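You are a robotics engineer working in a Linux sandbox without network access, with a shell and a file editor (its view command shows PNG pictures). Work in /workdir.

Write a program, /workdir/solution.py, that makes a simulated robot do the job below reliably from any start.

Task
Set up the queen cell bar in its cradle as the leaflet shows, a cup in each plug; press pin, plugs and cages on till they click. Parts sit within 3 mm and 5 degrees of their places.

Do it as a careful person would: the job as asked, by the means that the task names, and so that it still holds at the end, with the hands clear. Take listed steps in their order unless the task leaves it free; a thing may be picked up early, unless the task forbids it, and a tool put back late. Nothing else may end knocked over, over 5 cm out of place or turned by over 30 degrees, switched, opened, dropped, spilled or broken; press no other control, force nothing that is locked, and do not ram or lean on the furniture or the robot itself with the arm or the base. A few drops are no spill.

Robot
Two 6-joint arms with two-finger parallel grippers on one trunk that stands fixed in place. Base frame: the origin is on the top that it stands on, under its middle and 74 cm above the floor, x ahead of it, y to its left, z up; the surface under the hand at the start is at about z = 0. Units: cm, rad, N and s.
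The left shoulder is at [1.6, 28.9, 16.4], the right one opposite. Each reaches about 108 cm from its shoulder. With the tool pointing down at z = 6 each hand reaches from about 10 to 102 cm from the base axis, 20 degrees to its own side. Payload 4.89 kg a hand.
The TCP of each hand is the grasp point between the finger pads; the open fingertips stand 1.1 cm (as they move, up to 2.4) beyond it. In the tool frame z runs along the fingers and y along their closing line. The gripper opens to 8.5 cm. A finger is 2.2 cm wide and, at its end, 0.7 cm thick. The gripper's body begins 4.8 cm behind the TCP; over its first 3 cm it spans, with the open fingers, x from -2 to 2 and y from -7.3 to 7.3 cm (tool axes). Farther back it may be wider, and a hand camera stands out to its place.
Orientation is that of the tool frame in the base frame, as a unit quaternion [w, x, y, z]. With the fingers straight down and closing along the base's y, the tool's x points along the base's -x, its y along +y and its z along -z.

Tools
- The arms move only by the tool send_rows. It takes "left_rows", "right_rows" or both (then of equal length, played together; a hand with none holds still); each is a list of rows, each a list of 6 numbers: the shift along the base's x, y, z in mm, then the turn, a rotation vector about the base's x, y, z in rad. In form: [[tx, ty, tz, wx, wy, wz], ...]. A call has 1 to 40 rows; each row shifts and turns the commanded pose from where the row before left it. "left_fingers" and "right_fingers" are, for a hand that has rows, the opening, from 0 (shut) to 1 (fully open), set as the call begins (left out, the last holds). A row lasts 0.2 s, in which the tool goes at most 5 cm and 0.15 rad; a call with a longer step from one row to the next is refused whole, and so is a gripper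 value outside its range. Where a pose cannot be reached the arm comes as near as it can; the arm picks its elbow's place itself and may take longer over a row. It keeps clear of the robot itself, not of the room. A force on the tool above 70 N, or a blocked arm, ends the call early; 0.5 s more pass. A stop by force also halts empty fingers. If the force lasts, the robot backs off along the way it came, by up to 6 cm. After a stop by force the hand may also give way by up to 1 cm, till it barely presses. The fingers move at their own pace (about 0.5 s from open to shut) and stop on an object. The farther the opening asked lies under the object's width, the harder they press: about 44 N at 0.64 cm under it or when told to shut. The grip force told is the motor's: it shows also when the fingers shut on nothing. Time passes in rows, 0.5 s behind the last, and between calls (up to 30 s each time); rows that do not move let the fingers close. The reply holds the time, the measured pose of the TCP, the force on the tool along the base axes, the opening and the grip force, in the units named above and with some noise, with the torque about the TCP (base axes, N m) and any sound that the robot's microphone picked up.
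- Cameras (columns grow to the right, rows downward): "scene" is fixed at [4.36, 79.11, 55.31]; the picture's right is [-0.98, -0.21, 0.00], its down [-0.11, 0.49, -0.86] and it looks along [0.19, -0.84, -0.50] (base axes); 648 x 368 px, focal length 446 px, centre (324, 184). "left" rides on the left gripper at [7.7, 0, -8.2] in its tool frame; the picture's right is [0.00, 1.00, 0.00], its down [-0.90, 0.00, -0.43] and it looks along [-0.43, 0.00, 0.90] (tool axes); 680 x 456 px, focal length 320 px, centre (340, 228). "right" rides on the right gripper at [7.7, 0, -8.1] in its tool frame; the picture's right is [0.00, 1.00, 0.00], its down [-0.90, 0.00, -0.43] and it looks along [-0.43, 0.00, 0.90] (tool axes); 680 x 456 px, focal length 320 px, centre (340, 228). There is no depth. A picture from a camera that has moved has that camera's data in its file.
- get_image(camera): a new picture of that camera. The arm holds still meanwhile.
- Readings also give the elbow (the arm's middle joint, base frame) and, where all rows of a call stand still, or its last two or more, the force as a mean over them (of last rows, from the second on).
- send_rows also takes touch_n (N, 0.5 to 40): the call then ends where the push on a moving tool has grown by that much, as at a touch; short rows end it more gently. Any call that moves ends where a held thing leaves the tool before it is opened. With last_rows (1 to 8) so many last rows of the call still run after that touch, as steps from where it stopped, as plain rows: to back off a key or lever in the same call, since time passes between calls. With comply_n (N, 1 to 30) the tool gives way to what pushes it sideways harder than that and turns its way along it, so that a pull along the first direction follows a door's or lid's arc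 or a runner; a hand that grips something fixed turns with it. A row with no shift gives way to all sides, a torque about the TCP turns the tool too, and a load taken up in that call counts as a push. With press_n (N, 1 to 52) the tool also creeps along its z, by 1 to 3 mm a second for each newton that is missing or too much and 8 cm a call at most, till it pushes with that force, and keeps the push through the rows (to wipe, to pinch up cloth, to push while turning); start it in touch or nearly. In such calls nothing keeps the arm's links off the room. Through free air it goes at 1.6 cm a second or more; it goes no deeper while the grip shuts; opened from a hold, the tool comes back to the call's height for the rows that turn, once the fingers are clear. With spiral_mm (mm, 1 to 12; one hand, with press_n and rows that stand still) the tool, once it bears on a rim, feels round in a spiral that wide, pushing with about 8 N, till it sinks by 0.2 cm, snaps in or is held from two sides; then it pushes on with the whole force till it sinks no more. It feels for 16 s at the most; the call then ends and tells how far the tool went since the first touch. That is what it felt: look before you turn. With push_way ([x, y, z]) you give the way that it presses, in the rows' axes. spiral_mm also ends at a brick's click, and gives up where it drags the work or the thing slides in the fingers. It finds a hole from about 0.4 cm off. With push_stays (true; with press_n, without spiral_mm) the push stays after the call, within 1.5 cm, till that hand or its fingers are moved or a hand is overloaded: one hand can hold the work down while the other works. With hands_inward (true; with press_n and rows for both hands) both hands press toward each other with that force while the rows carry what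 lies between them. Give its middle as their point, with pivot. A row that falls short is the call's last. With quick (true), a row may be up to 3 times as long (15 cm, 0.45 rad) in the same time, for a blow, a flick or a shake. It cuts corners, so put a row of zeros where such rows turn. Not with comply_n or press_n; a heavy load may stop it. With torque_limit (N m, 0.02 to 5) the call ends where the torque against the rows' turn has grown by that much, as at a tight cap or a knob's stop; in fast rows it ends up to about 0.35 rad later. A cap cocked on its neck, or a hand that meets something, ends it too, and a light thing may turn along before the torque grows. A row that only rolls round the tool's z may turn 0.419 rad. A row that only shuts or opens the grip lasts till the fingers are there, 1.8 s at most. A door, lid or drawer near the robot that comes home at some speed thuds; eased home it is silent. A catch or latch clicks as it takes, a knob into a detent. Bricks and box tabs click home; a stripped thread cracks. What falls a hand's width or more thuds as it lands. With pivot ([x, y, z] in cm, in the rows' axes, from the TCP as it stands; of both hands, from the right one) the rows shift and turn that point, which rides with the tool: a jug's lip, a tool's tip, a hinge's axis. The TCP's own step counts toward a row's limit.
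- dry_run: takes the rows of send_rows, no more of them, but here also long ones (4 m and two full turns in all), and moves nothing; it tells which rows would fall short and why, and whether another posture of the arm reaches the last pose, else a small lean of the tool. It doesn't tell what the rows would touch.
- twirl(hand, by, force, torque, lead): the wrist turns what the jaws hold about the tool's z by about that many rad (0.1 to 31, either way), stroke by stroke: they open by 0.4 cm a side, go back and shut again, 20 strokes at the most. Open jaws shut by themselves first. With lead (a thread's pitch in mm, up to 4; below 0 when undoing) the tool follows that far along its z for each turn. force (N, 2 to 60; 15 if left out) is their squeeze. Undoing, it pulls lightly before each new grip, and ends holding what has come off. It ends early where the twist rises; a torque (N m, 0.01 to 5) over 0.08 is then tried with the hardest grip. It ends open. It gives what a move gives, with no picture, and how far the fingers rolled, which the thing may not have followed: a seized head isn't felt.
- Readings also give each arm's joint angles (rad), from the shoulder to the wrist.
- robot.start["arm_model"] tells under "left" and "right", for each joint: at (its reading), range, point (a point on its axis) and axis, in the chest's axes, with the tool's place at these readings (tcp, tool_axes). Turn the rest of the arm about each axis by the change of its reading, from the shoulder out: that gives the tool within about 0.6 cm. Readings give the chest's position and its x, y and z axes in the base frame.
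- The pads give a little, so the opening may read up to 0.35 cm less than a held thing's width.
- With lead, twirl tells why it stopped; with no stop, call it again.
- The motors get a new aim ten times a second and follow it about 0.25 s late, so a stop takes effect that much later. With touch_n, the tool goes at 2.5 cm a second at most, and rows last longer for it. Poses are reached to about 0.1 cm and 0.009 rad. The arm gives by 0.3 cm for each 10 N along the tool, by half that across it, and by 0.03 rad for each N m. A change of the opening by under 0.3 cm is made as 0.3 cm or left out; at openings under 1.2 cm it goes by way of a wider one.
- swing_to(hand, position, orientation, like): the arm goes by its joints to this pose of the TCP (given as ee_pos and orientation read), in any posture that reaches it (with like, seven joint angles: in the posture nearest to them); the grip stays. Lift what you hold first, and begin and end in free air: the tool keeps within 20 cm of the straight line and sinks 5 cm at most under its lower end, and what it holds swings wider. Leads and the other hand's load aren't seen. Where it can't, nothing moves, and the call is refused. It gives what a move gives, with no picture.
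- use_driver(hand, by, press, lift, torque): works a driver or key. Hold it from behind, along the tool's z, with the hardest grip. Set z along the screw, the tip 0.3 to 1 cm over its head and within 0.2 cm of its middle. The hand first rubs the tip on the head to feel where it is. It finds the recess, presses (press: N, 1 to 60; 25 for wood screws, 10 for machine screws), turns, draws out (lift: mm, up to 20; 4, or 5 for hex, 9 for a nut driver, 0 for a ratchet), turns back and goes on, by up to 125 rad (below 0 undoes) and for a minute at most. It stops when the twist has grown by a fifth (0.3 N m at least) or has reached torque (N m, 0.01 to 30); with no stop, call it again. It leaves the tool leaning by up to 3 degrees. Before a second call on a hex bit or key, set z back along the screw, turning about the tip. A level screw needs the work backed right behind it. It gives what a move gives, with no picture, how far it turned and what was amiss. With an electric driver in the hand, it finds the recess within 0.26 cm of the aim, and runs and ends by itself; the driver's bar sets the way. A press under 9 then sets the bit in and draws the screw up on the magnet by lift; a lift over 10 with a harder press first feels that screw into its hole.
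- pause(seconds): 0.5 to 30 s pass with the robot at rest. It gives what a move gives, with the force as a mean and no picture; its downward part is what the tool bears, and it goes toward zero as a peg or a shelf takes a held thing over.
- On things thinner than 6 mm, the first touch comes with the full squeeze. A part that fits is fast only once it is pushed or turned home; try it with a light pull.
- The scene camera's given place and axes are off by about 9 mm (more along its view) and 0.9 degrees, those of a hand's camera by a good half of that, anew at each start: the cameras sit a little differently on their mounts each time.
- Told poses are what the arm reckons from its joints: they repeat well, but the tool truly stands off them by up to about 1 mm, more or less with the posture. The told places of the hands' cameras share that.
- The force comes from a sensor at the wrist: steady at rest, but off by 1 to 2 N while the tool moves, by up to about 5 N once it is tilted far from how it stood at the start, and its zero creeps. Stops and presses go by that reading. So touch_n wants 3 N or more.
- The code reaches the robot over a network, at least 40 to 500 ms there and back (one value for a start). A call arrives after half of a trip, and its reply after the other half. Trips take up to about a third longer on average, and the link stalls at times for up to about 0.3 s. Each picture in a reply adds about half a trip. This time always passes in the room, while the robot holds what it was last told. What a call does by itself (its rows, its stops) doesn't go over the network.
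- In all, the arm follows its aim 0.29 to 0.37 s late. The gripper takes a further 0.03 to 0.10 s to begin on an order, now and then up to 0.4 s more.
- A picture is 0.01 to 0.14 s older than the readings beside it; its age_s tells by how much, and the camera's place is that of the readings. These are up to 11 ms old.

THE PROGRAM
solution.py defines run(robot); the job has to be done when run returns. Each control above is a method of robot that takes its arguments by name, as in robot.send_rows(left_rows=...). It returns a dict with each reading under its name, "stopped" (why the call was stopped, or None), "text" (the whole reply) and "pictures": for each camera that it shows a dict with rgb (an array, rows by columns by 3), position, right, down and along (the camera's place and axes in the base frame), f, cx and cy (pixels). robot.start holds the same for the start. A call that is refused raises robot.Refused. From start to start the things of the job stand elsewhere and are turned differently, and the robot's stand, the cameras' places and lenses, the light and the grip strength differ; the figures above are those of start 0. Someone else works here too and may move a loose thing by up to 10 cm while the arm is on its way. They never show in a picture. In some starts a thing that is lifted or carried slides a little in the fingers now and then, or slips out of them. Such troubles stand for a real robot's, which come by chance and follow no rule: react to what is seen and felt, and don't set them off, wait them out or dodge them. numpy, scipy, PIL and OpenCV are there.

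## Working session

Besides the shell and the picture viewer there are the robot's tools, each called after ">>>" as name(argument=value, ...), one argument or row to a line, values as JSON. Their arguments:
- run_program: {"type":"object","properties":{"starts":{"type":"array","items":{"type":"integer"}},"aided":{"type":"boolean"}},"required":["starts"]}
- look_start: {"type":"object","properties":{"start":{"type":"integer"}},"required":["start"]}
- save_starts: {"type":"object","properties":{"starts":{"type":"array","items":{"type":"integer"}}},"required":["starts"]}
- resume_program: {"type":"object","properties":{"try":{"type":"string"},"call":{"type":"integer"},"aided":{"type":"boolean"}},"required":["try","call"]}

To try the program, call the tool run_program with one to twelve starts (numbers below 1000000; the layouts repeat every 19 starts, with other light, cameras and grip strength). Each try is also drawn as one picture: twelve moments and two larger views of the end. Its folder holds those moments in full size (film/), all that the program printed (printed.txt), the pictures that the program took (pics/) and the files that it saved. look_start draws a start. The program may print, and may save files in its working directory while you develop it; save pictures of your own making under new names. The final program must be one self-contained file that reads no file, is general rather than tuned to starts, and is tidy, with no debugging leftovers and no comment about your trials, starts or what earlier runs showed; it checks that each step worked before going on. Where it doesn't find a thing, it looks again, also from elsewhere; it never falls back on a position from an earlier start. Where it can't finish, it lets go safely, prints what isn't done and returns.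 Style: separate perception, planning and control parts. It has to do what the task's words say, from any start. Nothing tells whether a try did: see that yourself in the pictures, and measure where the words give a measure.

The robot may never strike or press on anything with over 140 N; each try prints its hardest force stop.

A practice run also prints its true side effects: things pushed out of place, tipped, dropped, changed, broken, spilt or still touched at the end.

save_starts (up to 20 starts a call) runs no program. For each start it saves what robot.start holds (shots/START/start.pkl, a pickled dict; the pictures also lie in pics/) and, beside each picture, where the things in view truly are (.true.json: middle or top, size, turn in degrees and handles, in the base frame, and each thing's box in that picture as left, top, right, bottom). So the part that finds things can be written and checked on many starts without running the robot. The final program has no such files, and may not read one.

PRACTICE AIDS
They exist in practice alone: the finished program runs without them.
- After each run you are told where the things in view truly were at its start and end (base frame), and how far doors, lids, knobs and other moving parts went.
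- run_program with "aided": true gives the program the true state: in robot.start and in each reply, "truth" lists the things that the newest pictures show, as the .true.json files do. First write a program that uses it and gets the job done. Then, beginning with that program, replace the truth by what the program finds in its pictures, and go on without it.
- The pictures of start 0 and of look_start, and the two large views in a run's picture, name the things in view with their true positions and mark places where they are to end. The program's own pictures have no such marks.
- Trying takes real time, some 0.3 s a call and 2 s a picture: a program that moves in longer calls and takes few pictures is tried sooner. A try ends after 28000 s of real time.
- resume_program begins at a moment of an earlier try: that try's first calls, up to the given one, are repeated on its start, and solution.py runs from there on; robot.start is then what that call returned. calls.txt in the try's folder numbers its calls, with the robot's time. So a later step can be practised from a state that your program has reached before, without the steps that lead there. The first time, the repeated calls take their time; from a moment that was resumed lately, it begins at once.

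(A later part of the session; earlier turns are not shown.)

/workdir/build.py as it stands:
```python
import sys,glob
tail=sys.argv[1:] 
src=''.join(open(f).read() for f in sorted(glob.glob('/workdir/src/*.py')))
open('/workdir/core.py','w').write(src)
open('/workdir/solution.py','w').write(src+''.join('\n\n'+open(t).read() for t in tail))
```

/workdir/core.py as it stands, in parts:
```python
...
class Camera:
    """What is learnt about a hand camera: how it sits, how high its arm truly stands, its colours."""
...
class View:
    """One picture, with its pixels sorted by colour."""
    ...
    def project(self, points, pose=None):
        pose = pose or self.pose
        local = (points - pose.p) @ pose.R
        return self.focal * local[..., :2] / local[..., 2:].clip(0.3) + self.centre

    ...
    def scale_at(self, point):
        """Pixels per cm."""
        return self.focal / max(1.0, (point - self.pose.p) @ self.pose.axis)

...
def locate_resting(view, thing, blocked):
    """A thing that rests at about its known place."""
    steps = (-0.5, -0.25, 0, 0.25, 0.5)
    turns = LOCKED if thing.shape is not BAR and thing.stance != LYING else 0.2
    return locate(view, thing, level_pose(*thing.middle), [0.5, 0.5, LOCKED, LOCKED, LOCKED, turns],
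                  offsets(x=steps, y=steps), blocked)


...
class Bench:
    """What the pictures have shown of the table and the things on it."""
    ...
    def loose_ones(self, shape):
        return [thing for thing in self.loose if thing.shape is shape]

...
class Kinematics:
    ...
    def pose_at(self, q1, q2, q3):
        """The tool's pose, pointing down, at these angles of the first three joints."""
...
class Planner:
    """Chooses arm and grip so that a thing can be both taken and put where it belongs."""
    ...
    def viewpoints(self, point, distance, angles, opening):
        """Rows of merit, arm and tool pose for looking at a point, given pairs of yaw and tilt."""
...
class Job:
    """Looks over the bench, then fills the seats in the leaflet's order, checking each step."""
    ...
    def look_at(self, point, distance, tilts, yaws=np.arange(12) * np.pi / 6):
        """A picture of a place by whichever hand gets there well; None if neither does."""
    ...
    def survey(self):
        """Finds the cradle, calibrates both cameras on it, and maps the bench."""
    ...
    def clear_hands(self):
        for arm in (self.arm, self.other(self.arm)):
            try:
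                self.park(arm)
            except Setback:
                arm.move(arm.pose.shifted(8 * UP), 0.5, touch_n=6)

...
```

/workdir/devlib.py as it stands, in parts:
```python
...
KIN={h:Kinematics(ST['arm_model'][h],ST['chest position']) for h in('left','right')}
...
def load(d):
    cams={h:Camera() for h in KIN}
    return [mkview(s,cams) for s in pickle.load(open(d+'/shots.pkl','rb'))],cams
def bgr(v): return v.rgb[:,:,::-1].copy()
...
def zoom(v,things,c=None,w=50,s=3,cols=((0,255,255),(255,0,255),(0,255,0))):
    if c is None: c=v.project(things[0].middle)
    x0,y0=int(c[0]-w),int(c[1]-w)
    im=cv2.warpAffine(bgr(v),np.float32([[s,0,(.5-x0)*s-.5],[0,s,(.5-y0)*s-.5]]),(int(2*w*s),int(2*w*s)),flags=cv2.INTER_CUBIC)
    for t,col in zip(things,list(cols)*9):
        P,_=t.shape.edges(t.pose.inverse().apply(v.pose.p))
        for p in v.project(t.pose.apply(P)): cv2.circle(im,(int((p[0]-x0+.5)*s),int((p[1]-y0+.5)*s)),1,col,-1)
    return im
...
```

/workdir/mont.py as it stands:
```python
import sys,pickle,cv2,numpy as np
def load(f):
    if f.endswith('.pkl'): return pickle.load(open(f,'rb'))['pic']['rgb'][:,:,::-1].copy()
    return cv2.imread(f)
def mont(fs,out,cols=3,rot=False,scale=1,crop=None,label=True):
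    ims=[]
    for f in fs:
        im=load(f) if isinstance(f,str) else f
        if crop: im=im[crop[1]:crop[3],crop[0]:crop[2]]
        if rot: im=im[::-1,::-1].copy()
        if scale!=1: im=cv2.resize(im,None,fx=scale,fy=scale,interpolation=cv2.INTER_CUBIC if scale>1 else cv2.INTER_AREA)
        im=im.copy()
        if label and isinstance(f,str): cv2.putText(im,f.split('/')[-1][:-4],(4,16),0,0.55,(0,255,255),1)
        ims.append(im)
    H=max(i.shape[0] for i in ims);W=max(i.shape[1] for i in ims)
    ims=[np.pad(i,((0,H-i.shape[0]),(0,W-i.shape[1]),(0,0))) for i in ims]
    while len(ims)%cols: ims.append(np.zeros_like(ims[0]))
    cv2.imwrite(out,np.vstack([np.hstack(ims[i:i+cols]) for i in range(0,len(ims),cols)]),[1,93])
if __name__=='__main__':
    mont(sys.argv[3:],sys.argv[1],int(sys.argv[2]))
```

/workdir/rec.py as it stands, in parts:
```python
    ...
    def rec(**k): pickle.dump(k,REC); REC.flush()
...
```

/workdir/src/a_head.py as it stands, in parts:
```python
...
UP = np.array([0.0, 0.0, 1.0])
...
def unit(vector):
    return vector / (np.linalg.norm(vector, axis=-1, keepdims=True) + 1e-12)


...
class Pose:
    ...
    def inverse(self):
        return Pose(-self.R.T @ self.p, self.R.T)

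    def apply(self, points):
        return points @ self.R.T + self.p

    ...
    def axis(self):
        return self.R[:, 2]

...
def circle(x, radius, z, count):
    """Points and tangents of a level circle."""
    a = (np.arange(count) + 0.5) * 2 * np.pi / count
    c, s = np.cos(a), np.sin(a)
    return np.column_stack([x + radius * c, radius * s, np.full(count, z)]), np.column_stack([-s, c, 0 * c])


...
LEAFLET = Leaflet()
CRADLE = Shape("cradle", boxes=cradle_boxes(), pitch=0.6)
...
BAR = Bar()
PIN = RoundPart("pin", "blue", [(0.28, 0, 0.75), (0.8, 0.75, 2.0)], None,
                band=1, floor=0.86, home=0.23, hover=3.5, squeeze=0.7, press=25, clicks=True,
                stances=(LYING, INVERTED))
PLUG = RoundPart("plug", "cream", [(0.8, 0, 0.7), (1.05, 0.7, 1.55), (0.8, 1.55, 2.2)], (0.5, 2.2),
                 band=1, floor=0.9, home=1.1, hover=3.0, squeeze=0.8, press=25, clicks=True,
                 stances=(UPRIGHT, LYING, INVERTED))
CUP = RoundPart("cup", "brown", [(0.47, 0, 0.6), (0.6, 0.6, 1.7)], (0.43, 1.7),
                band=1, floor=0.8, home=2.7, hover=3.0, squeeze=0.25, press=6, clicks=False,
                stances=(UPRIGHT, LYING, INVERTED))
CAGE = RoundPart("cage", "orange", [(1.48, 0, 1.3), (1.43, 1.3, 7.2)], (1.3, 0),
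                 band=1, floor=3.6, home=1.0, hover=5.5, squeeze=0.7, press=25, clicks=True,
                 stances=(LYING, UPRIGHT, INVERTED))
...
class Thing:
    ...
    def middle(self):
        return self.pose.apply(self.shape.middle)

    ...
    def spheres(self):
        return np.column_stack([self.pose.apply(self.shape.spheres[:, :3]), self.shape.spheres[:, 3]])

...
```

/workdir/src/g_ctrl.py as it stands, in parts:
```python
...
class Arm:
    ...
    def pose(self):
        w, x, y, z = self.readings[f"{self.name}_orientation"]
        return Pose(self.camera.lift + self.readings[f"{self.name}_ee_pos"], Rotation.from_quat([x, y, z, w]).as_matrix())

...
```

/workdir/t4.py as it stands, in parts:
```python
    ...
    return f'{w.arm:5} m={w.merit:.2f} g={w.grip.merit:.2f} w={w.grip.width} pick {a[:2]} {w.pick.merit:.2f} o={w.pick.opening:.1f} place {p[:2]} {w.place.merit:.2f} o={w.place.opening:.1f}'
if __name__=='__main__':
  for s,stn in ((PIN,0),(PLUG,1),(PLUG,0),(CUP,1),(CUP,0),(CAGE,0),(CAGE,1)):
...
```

```bash
cd /workdir && cat runs/014_start0/log.txt | cut -c1-330; ls runs/014_start0/pics | grep png | tr '\n' ' '
```

```text
calibrate 6 [37.45  0.03  0.  ] 89.98 0.85 corr [ 0.37 -0.31 -0.2 ] lift [0.   0.   0.04]
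calibrate 5 [37.49  0.06  0.  ] 90.06 0.8 corr [-0.09  0.04 -0.3 ] lift [0.   0.   0.02]
survey done 107.7 ['bar', 'cage', 'cage', 'cage', 'cage', 'cup', 'cup', 'cup', 'cup', 'pin', 'plug', 'plug', 'plug', 'plug']
PLAN t=107.7 bar seat [37.47  0.04  2.6 ] loose 1/14 0.1s left seat at [ 21.84 -23.43   0.9 ] st 1 m=3.62 g=-0.00 w=2.5 pick [-103.    0.] 1.69 o=3.8 place [-90.   0.] 1.93 o=3.8
    send 114.1 left {'left_fingers': 0.44705882352941173} -> [37.66, 0.44, 11.24] F [-0.2, 0.2, 0.1] w 3.81 0.0 {} 
  locate_resting #20 bar off [ 0.08 -0.    0.   -0.    0.    0.  ] sup 0.73 shown 0.92 0.1s err [0.02 0.07 0.  ] true [21.9, -23.5, 0.9] yaw 77.0 tilt 0
    send 122.6 left {'touch_n': 6} -> [21.93, -23.38, 3.44] F [0.1, -0.1, 0.4] w 3.81 0.0 {} 
    send 127.7 left {'touch_n': 5} -> [21.97, -23.37, 2.49] F [-0.3, 0.4, 0.2] w 3.81 0.1 {} 
    send 130.2 left {'left_fingers': 0.21176470588235294} -> [21.95, -23.37, 2.51] F [-0.3, 0.3, -0.1] w 2.53 42.9 {} 
  locate_held #21 bar off [ 0.08 -0.01 -0.1   0.    0.    0.  ] sup 0.65 shown 0.66 0.3s err [-0.05  0.12  0.03] true [37.6, -0.1, 6.5] yaw 90.0 tilt 0
    send 140.5 left {'touch_n': 4} -> [37.48, 0.06, 6.12] F [0.0, -0.1, -0.2] w 2.53 43.3 {} 
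    send 147.5 left {'touch_n': 4} -> [37.53, 0.02, 5.5] F [-0.2, 0.4, 0.3] w 2.48 42.8 {} stopped in row 7 (left hand): the force on the tool changed by as much as was asked; the commanded pose now li
    send 157.2 left {'press_n': 12.0, 'spiral_mm': 3, 'push_way': [0, 0, -1]} -> [37.5, 0.15, 5.08] F [0.5, 0.0, 1.0] w 2.48 43.0 {'the left tool went since the first touch': [-0.07, 0.13, -0.41]} stopped in row 3 (left hand): it sank and bears again, or is held from two sides; the commanded pose is now th
  press_home h=0.07 clicked=False lateral [0.01 0.12]
    send 159.1 left {'left_fingers': 0.44705882352941173} -> [37.49, 0.15, 5.08] F [-0.1, -0.1, 0.3] w 3.84 0.1 {} 
    send 168.7 left {'left_fingers': 1.0} -> [27.21, 4.11, 9.75] F [0.0, 1.4, -1.3] w 8.48 0.1 {} 
  locate_seated #22 bar off [ 0.06  0.08 -0.02 -0.    0.    0.  ] sup 0.75 shown 1.00 0.1s err [-0.12  0.1  -0.02] true [37.5, 0.0, 3.5] yaw 90.0 tilt 0
PLAN t=168.7 pin seat [37.47  0.04  2.83] loose 1/13 0.9s left seat at [ 41.61 -35.73   0.8 ] st 0 m=1.66 g=-1.47 w=1.6 pick [-64. -30.] 1.92 o=2.9 place [-90.  60.] 1.21 o=2.9
    send 172.7 left {'left_fingers': 0.34117647058823536} -> [27.2, 4.1, 9.81] F [0.0, 1.1, -1.4] w 2.91 0.0 {} 
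  locate_resting #23 pin off [-0.    0.01 -0.   -0.   -0.    0.  ] sup 0.55 shown 1.00 0.0s err [-0.03  0.2  -0.  ] true [41.7, -35.8, 0.8] yaw -63.0 tilt 90
    send 187.6 left {'touch_n': 6} -> [40.81, -33.77, 3.71] F [0.1, 0.7, 1.1] w 2.91 0.1 {} 
    send 189.9 left {'touch_n': 5} -> [40.81, -33.78, 2.65] F [-0.1, 0.6, 0.7] w 2.91 0.1 {} 
    send 191.8 left {'left_fingers': 0.10588235294117648} -> [40.79, -33.75, 2.76] F [-0.2, 0.1, 0.1] w 1.52 33.4 {} 
  locate_held #24 pin off [ 0.29 -0.01 -1.16  0.    0.31 -0.  ] sup 0.81 shown 0.79 0.2s err [-0.02 -0.37  1.2 ] true [37.5, -0.1, 7.2] yaw -89.0 tilt 2
  locate_held #25 pin off [-0.03 -0.01  0.26 -0.    0.16 -0.  ] sup 0.84 shown 0.79 0.2s err [-0.04  0.17  1.11] true [37.5, 0.0, 6.0] yaw -88.0 tilt 18
  locate_held #26 pin off [ 0.03 -0.01  0.01 -0.    0.   -0.  ] sup 0.83 shown 0.80 0.2s err [-0.03  0.38  1.  ] true [37.5, -0.3, 6.3] yaw -88.0 tilt 27
    send 212.6 left {'touch_n': 4} -> [37.55, -1.01, 7.4] F [0.2, 0.0, 0.9] w 1.52 33.0 {} stopped in row 6 (left hand): the force on the tool changed by as much as was asked; the commanded pose now li
    send 214.2 left {'touch_n': 4} -> [37.55, -1.0, 7.4] F [0.0, 0.7, 0.7] w 1.52 32.9 {} stopped in row 3 (left hand): the force on the tool changed by as much as was asked; the commanded pose now li
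    send 224.4 left {'press_n': 25.0, 'spiral_mm': 3, 'push_way': [0, 0, -1]} -> [37.8, -1.06, 7.04] F [0.4, 0.2, -0.6] w 0.99 0.0 {'the left tool went since the first touch': [0.24, -0.06, -0.34]} stopped in row 3 (left hand): the held thing left the tool; the commanded pose is now the measured one
    send 228.3 left {'press_n': 32.5, 'spiral_mm': 4, 'push_way': [0, 0, -1]} -> [37.76, -1.17, 6.2] F [0.0, -0.4, -0.2] w 0.67 0.0 {'the left tool went since the first touch': [-0.12, -0.06, -0.39]} stopped in row 3 (left hand): the force on the tool passed its limit at 70 N (the readings are from after the 
    send 245.9 left {'press_n': 40.0, 'spiral_mm': 5, 'push_way': [0, 0, -1]} -> [37.83, -1.42, 6.22] F [0.0, -1.4, 7.7] w 0.83 0.0 {'the left tool went since the first touch': [0.05, -0.17, 0.0]} 
  press_home h=0.60 clicked=False lateral [ 0.32 -0.47]
SETBACK 245.9 #26 it left the fingers
SEARCH pin [array([37.81, -1.43,  6.24])]
    send 253.3 left {'left_fingers': 1.0} -> [42.51, -4.11, 13.28] F [-0.2, -0.8, -0.1] w 8.51 0.0 {} 
END 489.4 59 cpu 16
000_left.png 000_right.png 000_scene.png 008_left.png 012_left.png 015_left.png 019_left.png 025_right.png 029_right.png 033_right.png 036_right.png 040_right.png 044_right.png 047_right.png 053_right.png 058_right.png 061_right.png 068_left.png 072_left.png 076_left.png 080_left.png 083_left.png 088_left.png 100_left.png 117_left.png 124_left.png 135_left.png 139_left.png 142_left.png 156_left.png 159_left.png 163_left.png 174_right.png 181_right.png 184_right.png 187_right.png 202_left.png 205_left.png 208_left.png 211_left.png 215_left.png 218_left.png 225_right.png 228_right.png 231_right.png 234_right.png 246_left.png 249_left.png 253_left.png 256_left.png 259_left.png 265_right.png 268_right.png 273_right.png 276_right.png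 280_right.png 283_right.png 286_right.png 289_right.png 292_right.png 295_right.png 299_right.png 
```

View /workdir/runs/014_start0/film.png

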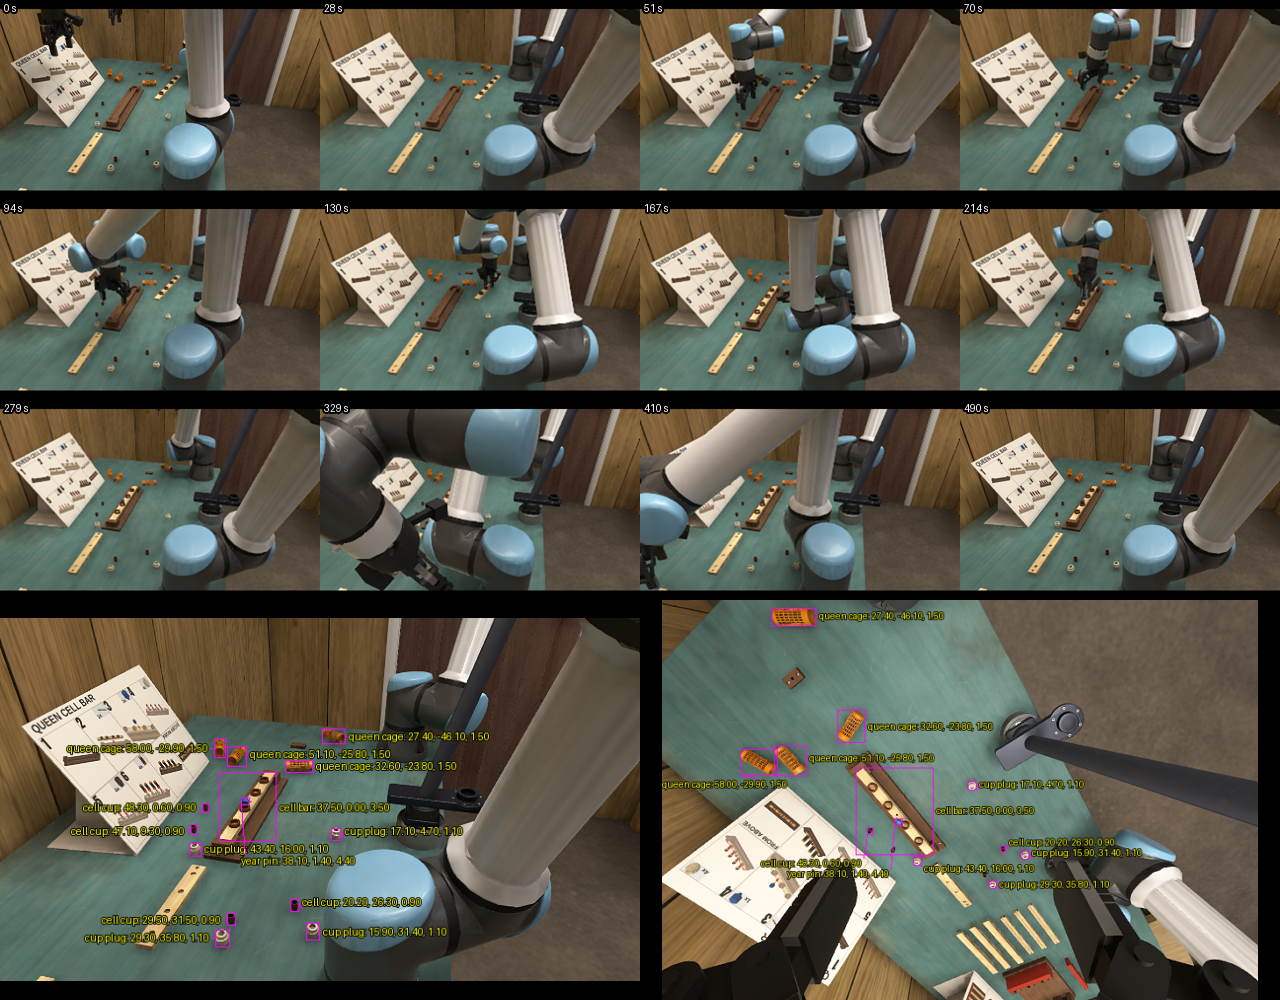

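```bash
cd /workdir && cat > rv.py <<'E'
from devlib import *
SH={s.name:s for s in (BAR,PIN,PLUG,CUP,CAGE,CRADLE)}; SH['leaflet']=LEAFLET
def th(t): return Thing(SH[t[0]],Pose(t[1],t[2]),t[3])
class Run:
    def __init__(s,d):
        s.d=d=glob.glob(f'/workdir/runs/{d}*')[0]; s.R=[]
        f=open(d+'/rec.pkl','rb')
        while True:
            try: s.R.append(pickle.load(f))
            except Exception: break
        s.files=[x for x in sorted(glob.glob(d+'/pics/*.png'),key=lambda x:int(os.path.basename(x).split('_')[0])) if not os.path.basename(x).startswith('000')]
        s.V={r['n']:r for r in s.R if r['kind']=='view'}
    def view(s,n):
        r=s.V[n]; last=[x for x in s.V.values() if x['hand']==r['hand']][-1]['cam']
        c=Camera(); c.correction=Pose(last[0],last[1]); c.lift=last[2]; c.table_tone=last[3]
        rgb=cv2.imread(s.files[n-1])[:,:,::-1].copy()
        v=View(dict(r['pic'],rgb=rgb),c,Pose(*r['tool']),r['opening'],r['spheres']); v.rgb=rgb; v.truth=r['truth']; v.n=n; return v
    def kind(s,k): return [r for r in s.R if r['kind']==k]
    def bench(s,n):
        r=[r for r in s.kind('bench') if r['n']<=n][-1]; F=[th(t) for t in r['fixed']]
        b=Bench(F[0].pose,F[1] if len(F)>1 else None); b.loose=[th(t) for t in r['loose']]; b.seated=[th(t) for t in r['seated']]
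        sh=b.bare.shape; b.bare,b.covered=(np.unpackbits(r[k])[:sh[0]*sh[1]].reshape(sh)>0 for k in('bare','covered')); return b
def planner(b): return Planner(KIN,{h:k.spheres(k.pose_at(1,-.3,1.1),8.5) for h,k in KIN.items()},b)
def label(im,t): cv2.putText(im,t,(3,14),0,.5,(0,255,255),1); return im
def auto(v,things,size=360):
    w=max(30,min(220,.75*v.scale_at(things[0].middle)*max(2.5,getattr(things[0].shape,'length',29)))); return zoom(v,things,w=w,s=size/2/w)
if __name__=='__main__':
    R=Run(sys.argv[1]); ims=[]
    for n in map(int,sys.argv[2:]):
        v=R.view(abs(n)); L=[r for r in R.R if r['kind'].startswith('locate') and r['n']==n]
        if L: ims+=[label(auto(v,[th(L[0]['thing'])],456),f'#{n} guess'),label(auto(v,[th(L[0]['found'])],456),f"fit {L[0]['support']:.2f}")]
        else: ims.append(label(bgr(v),f'#{abs(n)}'))
    mont(ims,'v/m.jpg',min(len(ims),4 if ims[0].shape[1]<500 else 3))
E
python rv.py 014 23 24 25 26 21 22
```

```text
(no output)
```

View /workdir/v/m.jpg

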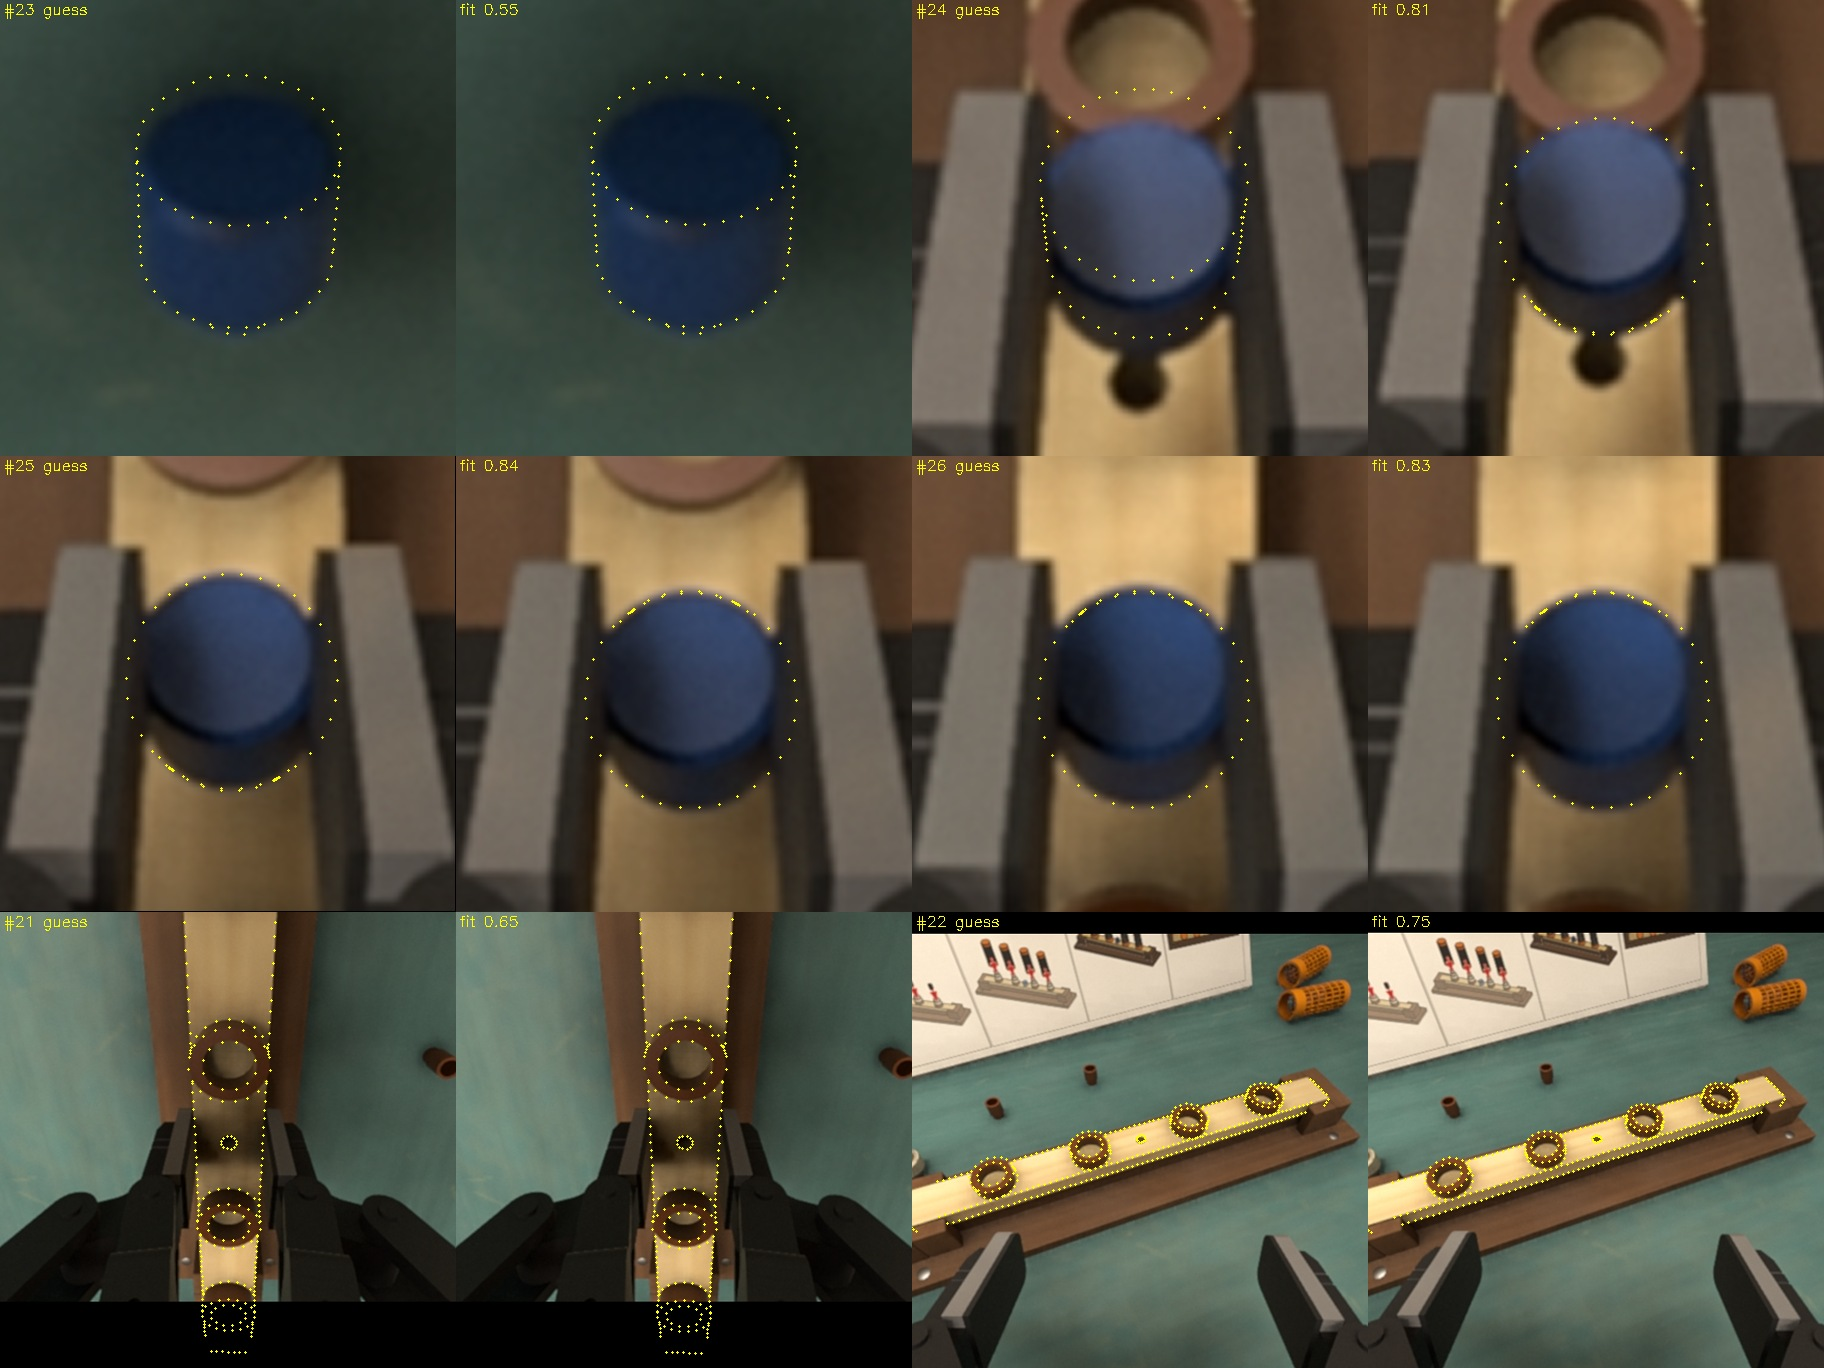

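```bash
cd /workdir && cat > exp_close.py <<'E'
def run(robot):
    job=Job(robot); job.survey()
    for shape,near in ((PLUG,(17,5)),(CUP,(20,26)),(PIN,(42,-36)),(CAGE,(27,-46))):
        t=min(job.bench.loose_ones(shape),key=lambda t:np.linalg.norm(t.middle[:2]-near))
        ya=np.arctan2(t.pose.axis[1],t.pose.axis[0])
        for tilts,yaws in ((((-.75,-.6,-.45),),np.arange(12)*np.pi/6) if t.stance else (((.445,),),[ya+1.57,ya-1.57]),(((.445,),),np.arange(12)*np.pi/6) if t.stance else (((-.3,0),),[ya]),(((-.2,),),np.arange(12)*np.pi/6) if t.stance else (((-.3,0),),[ya+np.pi])):
            for d in (11,12.5,14,16):
                o=job.planner.viewpoints(t.middle,d,[(y,x) for x in tilts[0] for y in yaws],8.5)
                if o:
                    v=job.look_at(t.middle,d,tilts[0],yaws)
                    if v: locate_resting(v,t,v.blocked); break
    job.clear_hands()
E
python build.py exp_close.py rec.py
```

```text
(no output)
```

>>> run_program(
  starts=[0],
  aided=true,
)

```text
start 0: the program ran to its end; ended at 224 s after 124 calls; force stops 0; side effects: none; picture: runs/015_start0/film.png
truly, at the start (base frame, cm): cell bar middle [21.9, -23.5, 0.9], turned 77.0 degrees; cell cup middle [48.3, 0.6, 0.9], turned -151.0 degrees; cell cup middle [47.1, 9.3, 0.9], turned 25.0 degrees; cell cup middle [20.2, 26.3, 0.9], turned -109.0 degrees; cell cup middle [29.5, 31.5, 0.9], turned 136.0 degrees; cup plug middle [17.1, 4.7, 1.1], turned 133.0 degrees; queen cage middle [51.1, -25.8, 1.5], turned -92.0 degrees; cup plug middle [29.3, 35.8, 1.1], turned -63.0 degrees; queen cage middle [32.6, -23.8, 1.5], turned -165.0 degrees; cup plug middle [15.9, 31.4, 1.1], turned 176.0 degrees; queen cage middle [58.0, -29.9, 1.5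], turned -69.0 degrees; cup plug middle [43.4, 16.0, 1.1], turned -178.0 degrees; queen cage middle [27.4, -46.1, 1.5], turned -34.0 degrees; year pin middle [41.7, -35.8, 0.8], turned -63.0 degrees; leaflet middle [65.7, -0.8, 13.3], turned -85.0 degrees
truly, at the end (base frame, cm): cell bar middle [21.9, -23.5, 0.9], turned 77.0 degrees; cell cup middle [48.3, 0.6, 0.9], turned -151.0 degrees; cell cup middle [47.1, 9.3, 0.9], turned 25.0 degrees; cell cup middle [20.2, 26.3, 0.9], turned -109.0 degrees; cell cup middle [29.5, 31.5, 0.9], turned 136.0 degrees; cup plug middle [17.1, 4.7, 1.1], turned 133.0 degrees; queen cage middle [51.1, -25.8, 1.5], turned -92.0 degrees; cup plug middle [29.3, 35.8, 1.1], turned -63.0 degrees; queen cage middle [32.6, -23.8, 1.5], turned -165.0 degrees; cup plug middle [15.9, 31.4, 1.1], turned 176.0 degrees; queen cage middle [58.0, -29.9, 1.5], turned -69.0 degrees; cup plug middle [43.4, 16.0, 1.1], turned -178.0 degrees; queen cage middle [27.4, -46.1, 1.5], turned -34.0 degrees; year pin middle [41.7, -35.8, 0.8], turned -63.0 degrees
```

```bash
cd /workdir && grep locate runs/015_start0/log.txt; cat > t6.py <<'E'
from rv import *
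R=Run('015'); ims=[]
for r in R.kind('locate_resting'):
    v=R.view(r['n']); t=th(r['found']); eye=t.pose.inverse().apply(v.pose.p); side=unit(np.cross(UP,eye-t.shape.middle))
    s=140 if t.shape is not CAGE else 55; L=t.shape.length
    a=np.arange(-230,230)/s; z=L/2-np.arange(-230,230)/s
    if abs(unit(eye-t.shape.middle)[2])<.85:
        P=t.pose.apply(a[None,:,None]*side+z[:,None,None]*UP); px=v.project(P).astype(np.float32)
        im=cv2.remap(bgr(v),px,None,cv2.INTER_CUBIC); im=(255*(im/255.)**.6).astype(np.uint8)
        for g in np.arange(-2,8,.25):
            for h in np.arange(-2,2,.25): cv2.circle(im,(int(230+h*s),int(230+(L/2-g)*s)),2 if g%1==0 and h%1==0 else 0,(0,0,255),-1)
    else: im=(255*(auto(v,[t],460)/255.)**.6).astype(np.uint8)
    ims.append(label(im,f"#{r['n']} {np.degrees(np.arcsin(unit(eye-t.shape.middle)[2])):.0f}"))
mont(ims,'v/m.jpg',4)
E
python t6.py
```

```text
  locate_resting #21 plug off [ 0.02 -0.01 -0.   -0.    0.    0.  ] sup 0.71 shown 1.00 0.0s err [-0.04 -0.02 -0.  ] true [17.1, 4.7, 1.1] yaw 133.0 tilt 0
  locate_resting #22 plug off [ 0.03  0.    0.    0.    0.   -0.  ] sup 0.77 shown 1.00 0.1s err [-0.03 -0.01  0.  ] true [17.1, 4.7, 1.1] yaw 133.0 tilt 0
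  locate_resting #23 plug off [ 0.02  0.04  0.   -0.   -0.   -0.  ] sup 0.82 shown 1.00 0.0s err [-0.04  0.02  0.  ] true [17.1, 4.7, 1.1] yaw 133.0 tilt 0
  locate_resting #24 cup off [ 0.04  0.03 -0.    0.   -0.    0.  ] sup 0.59 shown 1.00 0.0s err [-0.03  0.05 -0.05] true [20.2, 26.3, 0.9] yaw -109.0 tilt 0
  locate_resting #25 cup off [ 0.02  0.03  0.    0.    0.   -0.  ] sup 0.78 shown 1.00 0.0s err [-0.05  0.04 -0.05] true [20.2, 26.3, 0.9] yaw -109.0 tilt 0
  locate_resting #26 cup off [ 0.08  0.1  -0.    0.    0.    0.  ] sup 0.76 shown 1.00 0.0s err [ 0.01  0.11 -0.05] true [20.2, 26.3, 0.9] yaw -109.0 tilt 0
  locate_resting #27 pin off [ 0.03  0.02 -0.    0.    0.    0.03] sup 0.63 shown 1.00 0.0s err [-0.04  0.11 -0.  ] true [41.7, -35.8, 0.8] yaw -63.0 tilt 90
  locate_resting #28 pin off [ 0.05  0.05 -0.    0.    0.    0.05] sup 0.52 shown 1.00 0.0s err [-0.02  0.13 -0.  ] true [41.7, -35.8, 0.8] yaw -63.0 tilt 90
  locate_resting #29 pin off [ 0.02  0.04 -0.    0.    0.    0.04] sup 0.55 shown 1.00 0.0s err [-0.05  0.13 -0.  ] true [41.7, -35.8, 0.8] yaw -63.0 tilt 90
  locate_resting #30 cage off [-0.01  0.08 -0.    0.    0.   -0.01] sup 0.70 shown 1.00 0.0s err [-0.06  0.09 -0.02] true [27.4, -46.1, 1.5] yaw -34.0 tilt 91
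  locate_resting #31 cage off [ 0.01  0.09 -0.    0.    0.   -0.01] sup 0.61 shown 1.00 0.0s err [-0.04  0.11 -0.02] true [27.4, -46.1, 1.5] yaw -34.0 tilt 91
  locate_resting #32 cage off [-0.01  0.07  0.    0.    0.   -0.01] sup 0.70 shown 1.00 0.0s err [-0.06  0.08 -0.02] true [27.4, -46.1, 1.5] yaw -34.0 tilt 91
```

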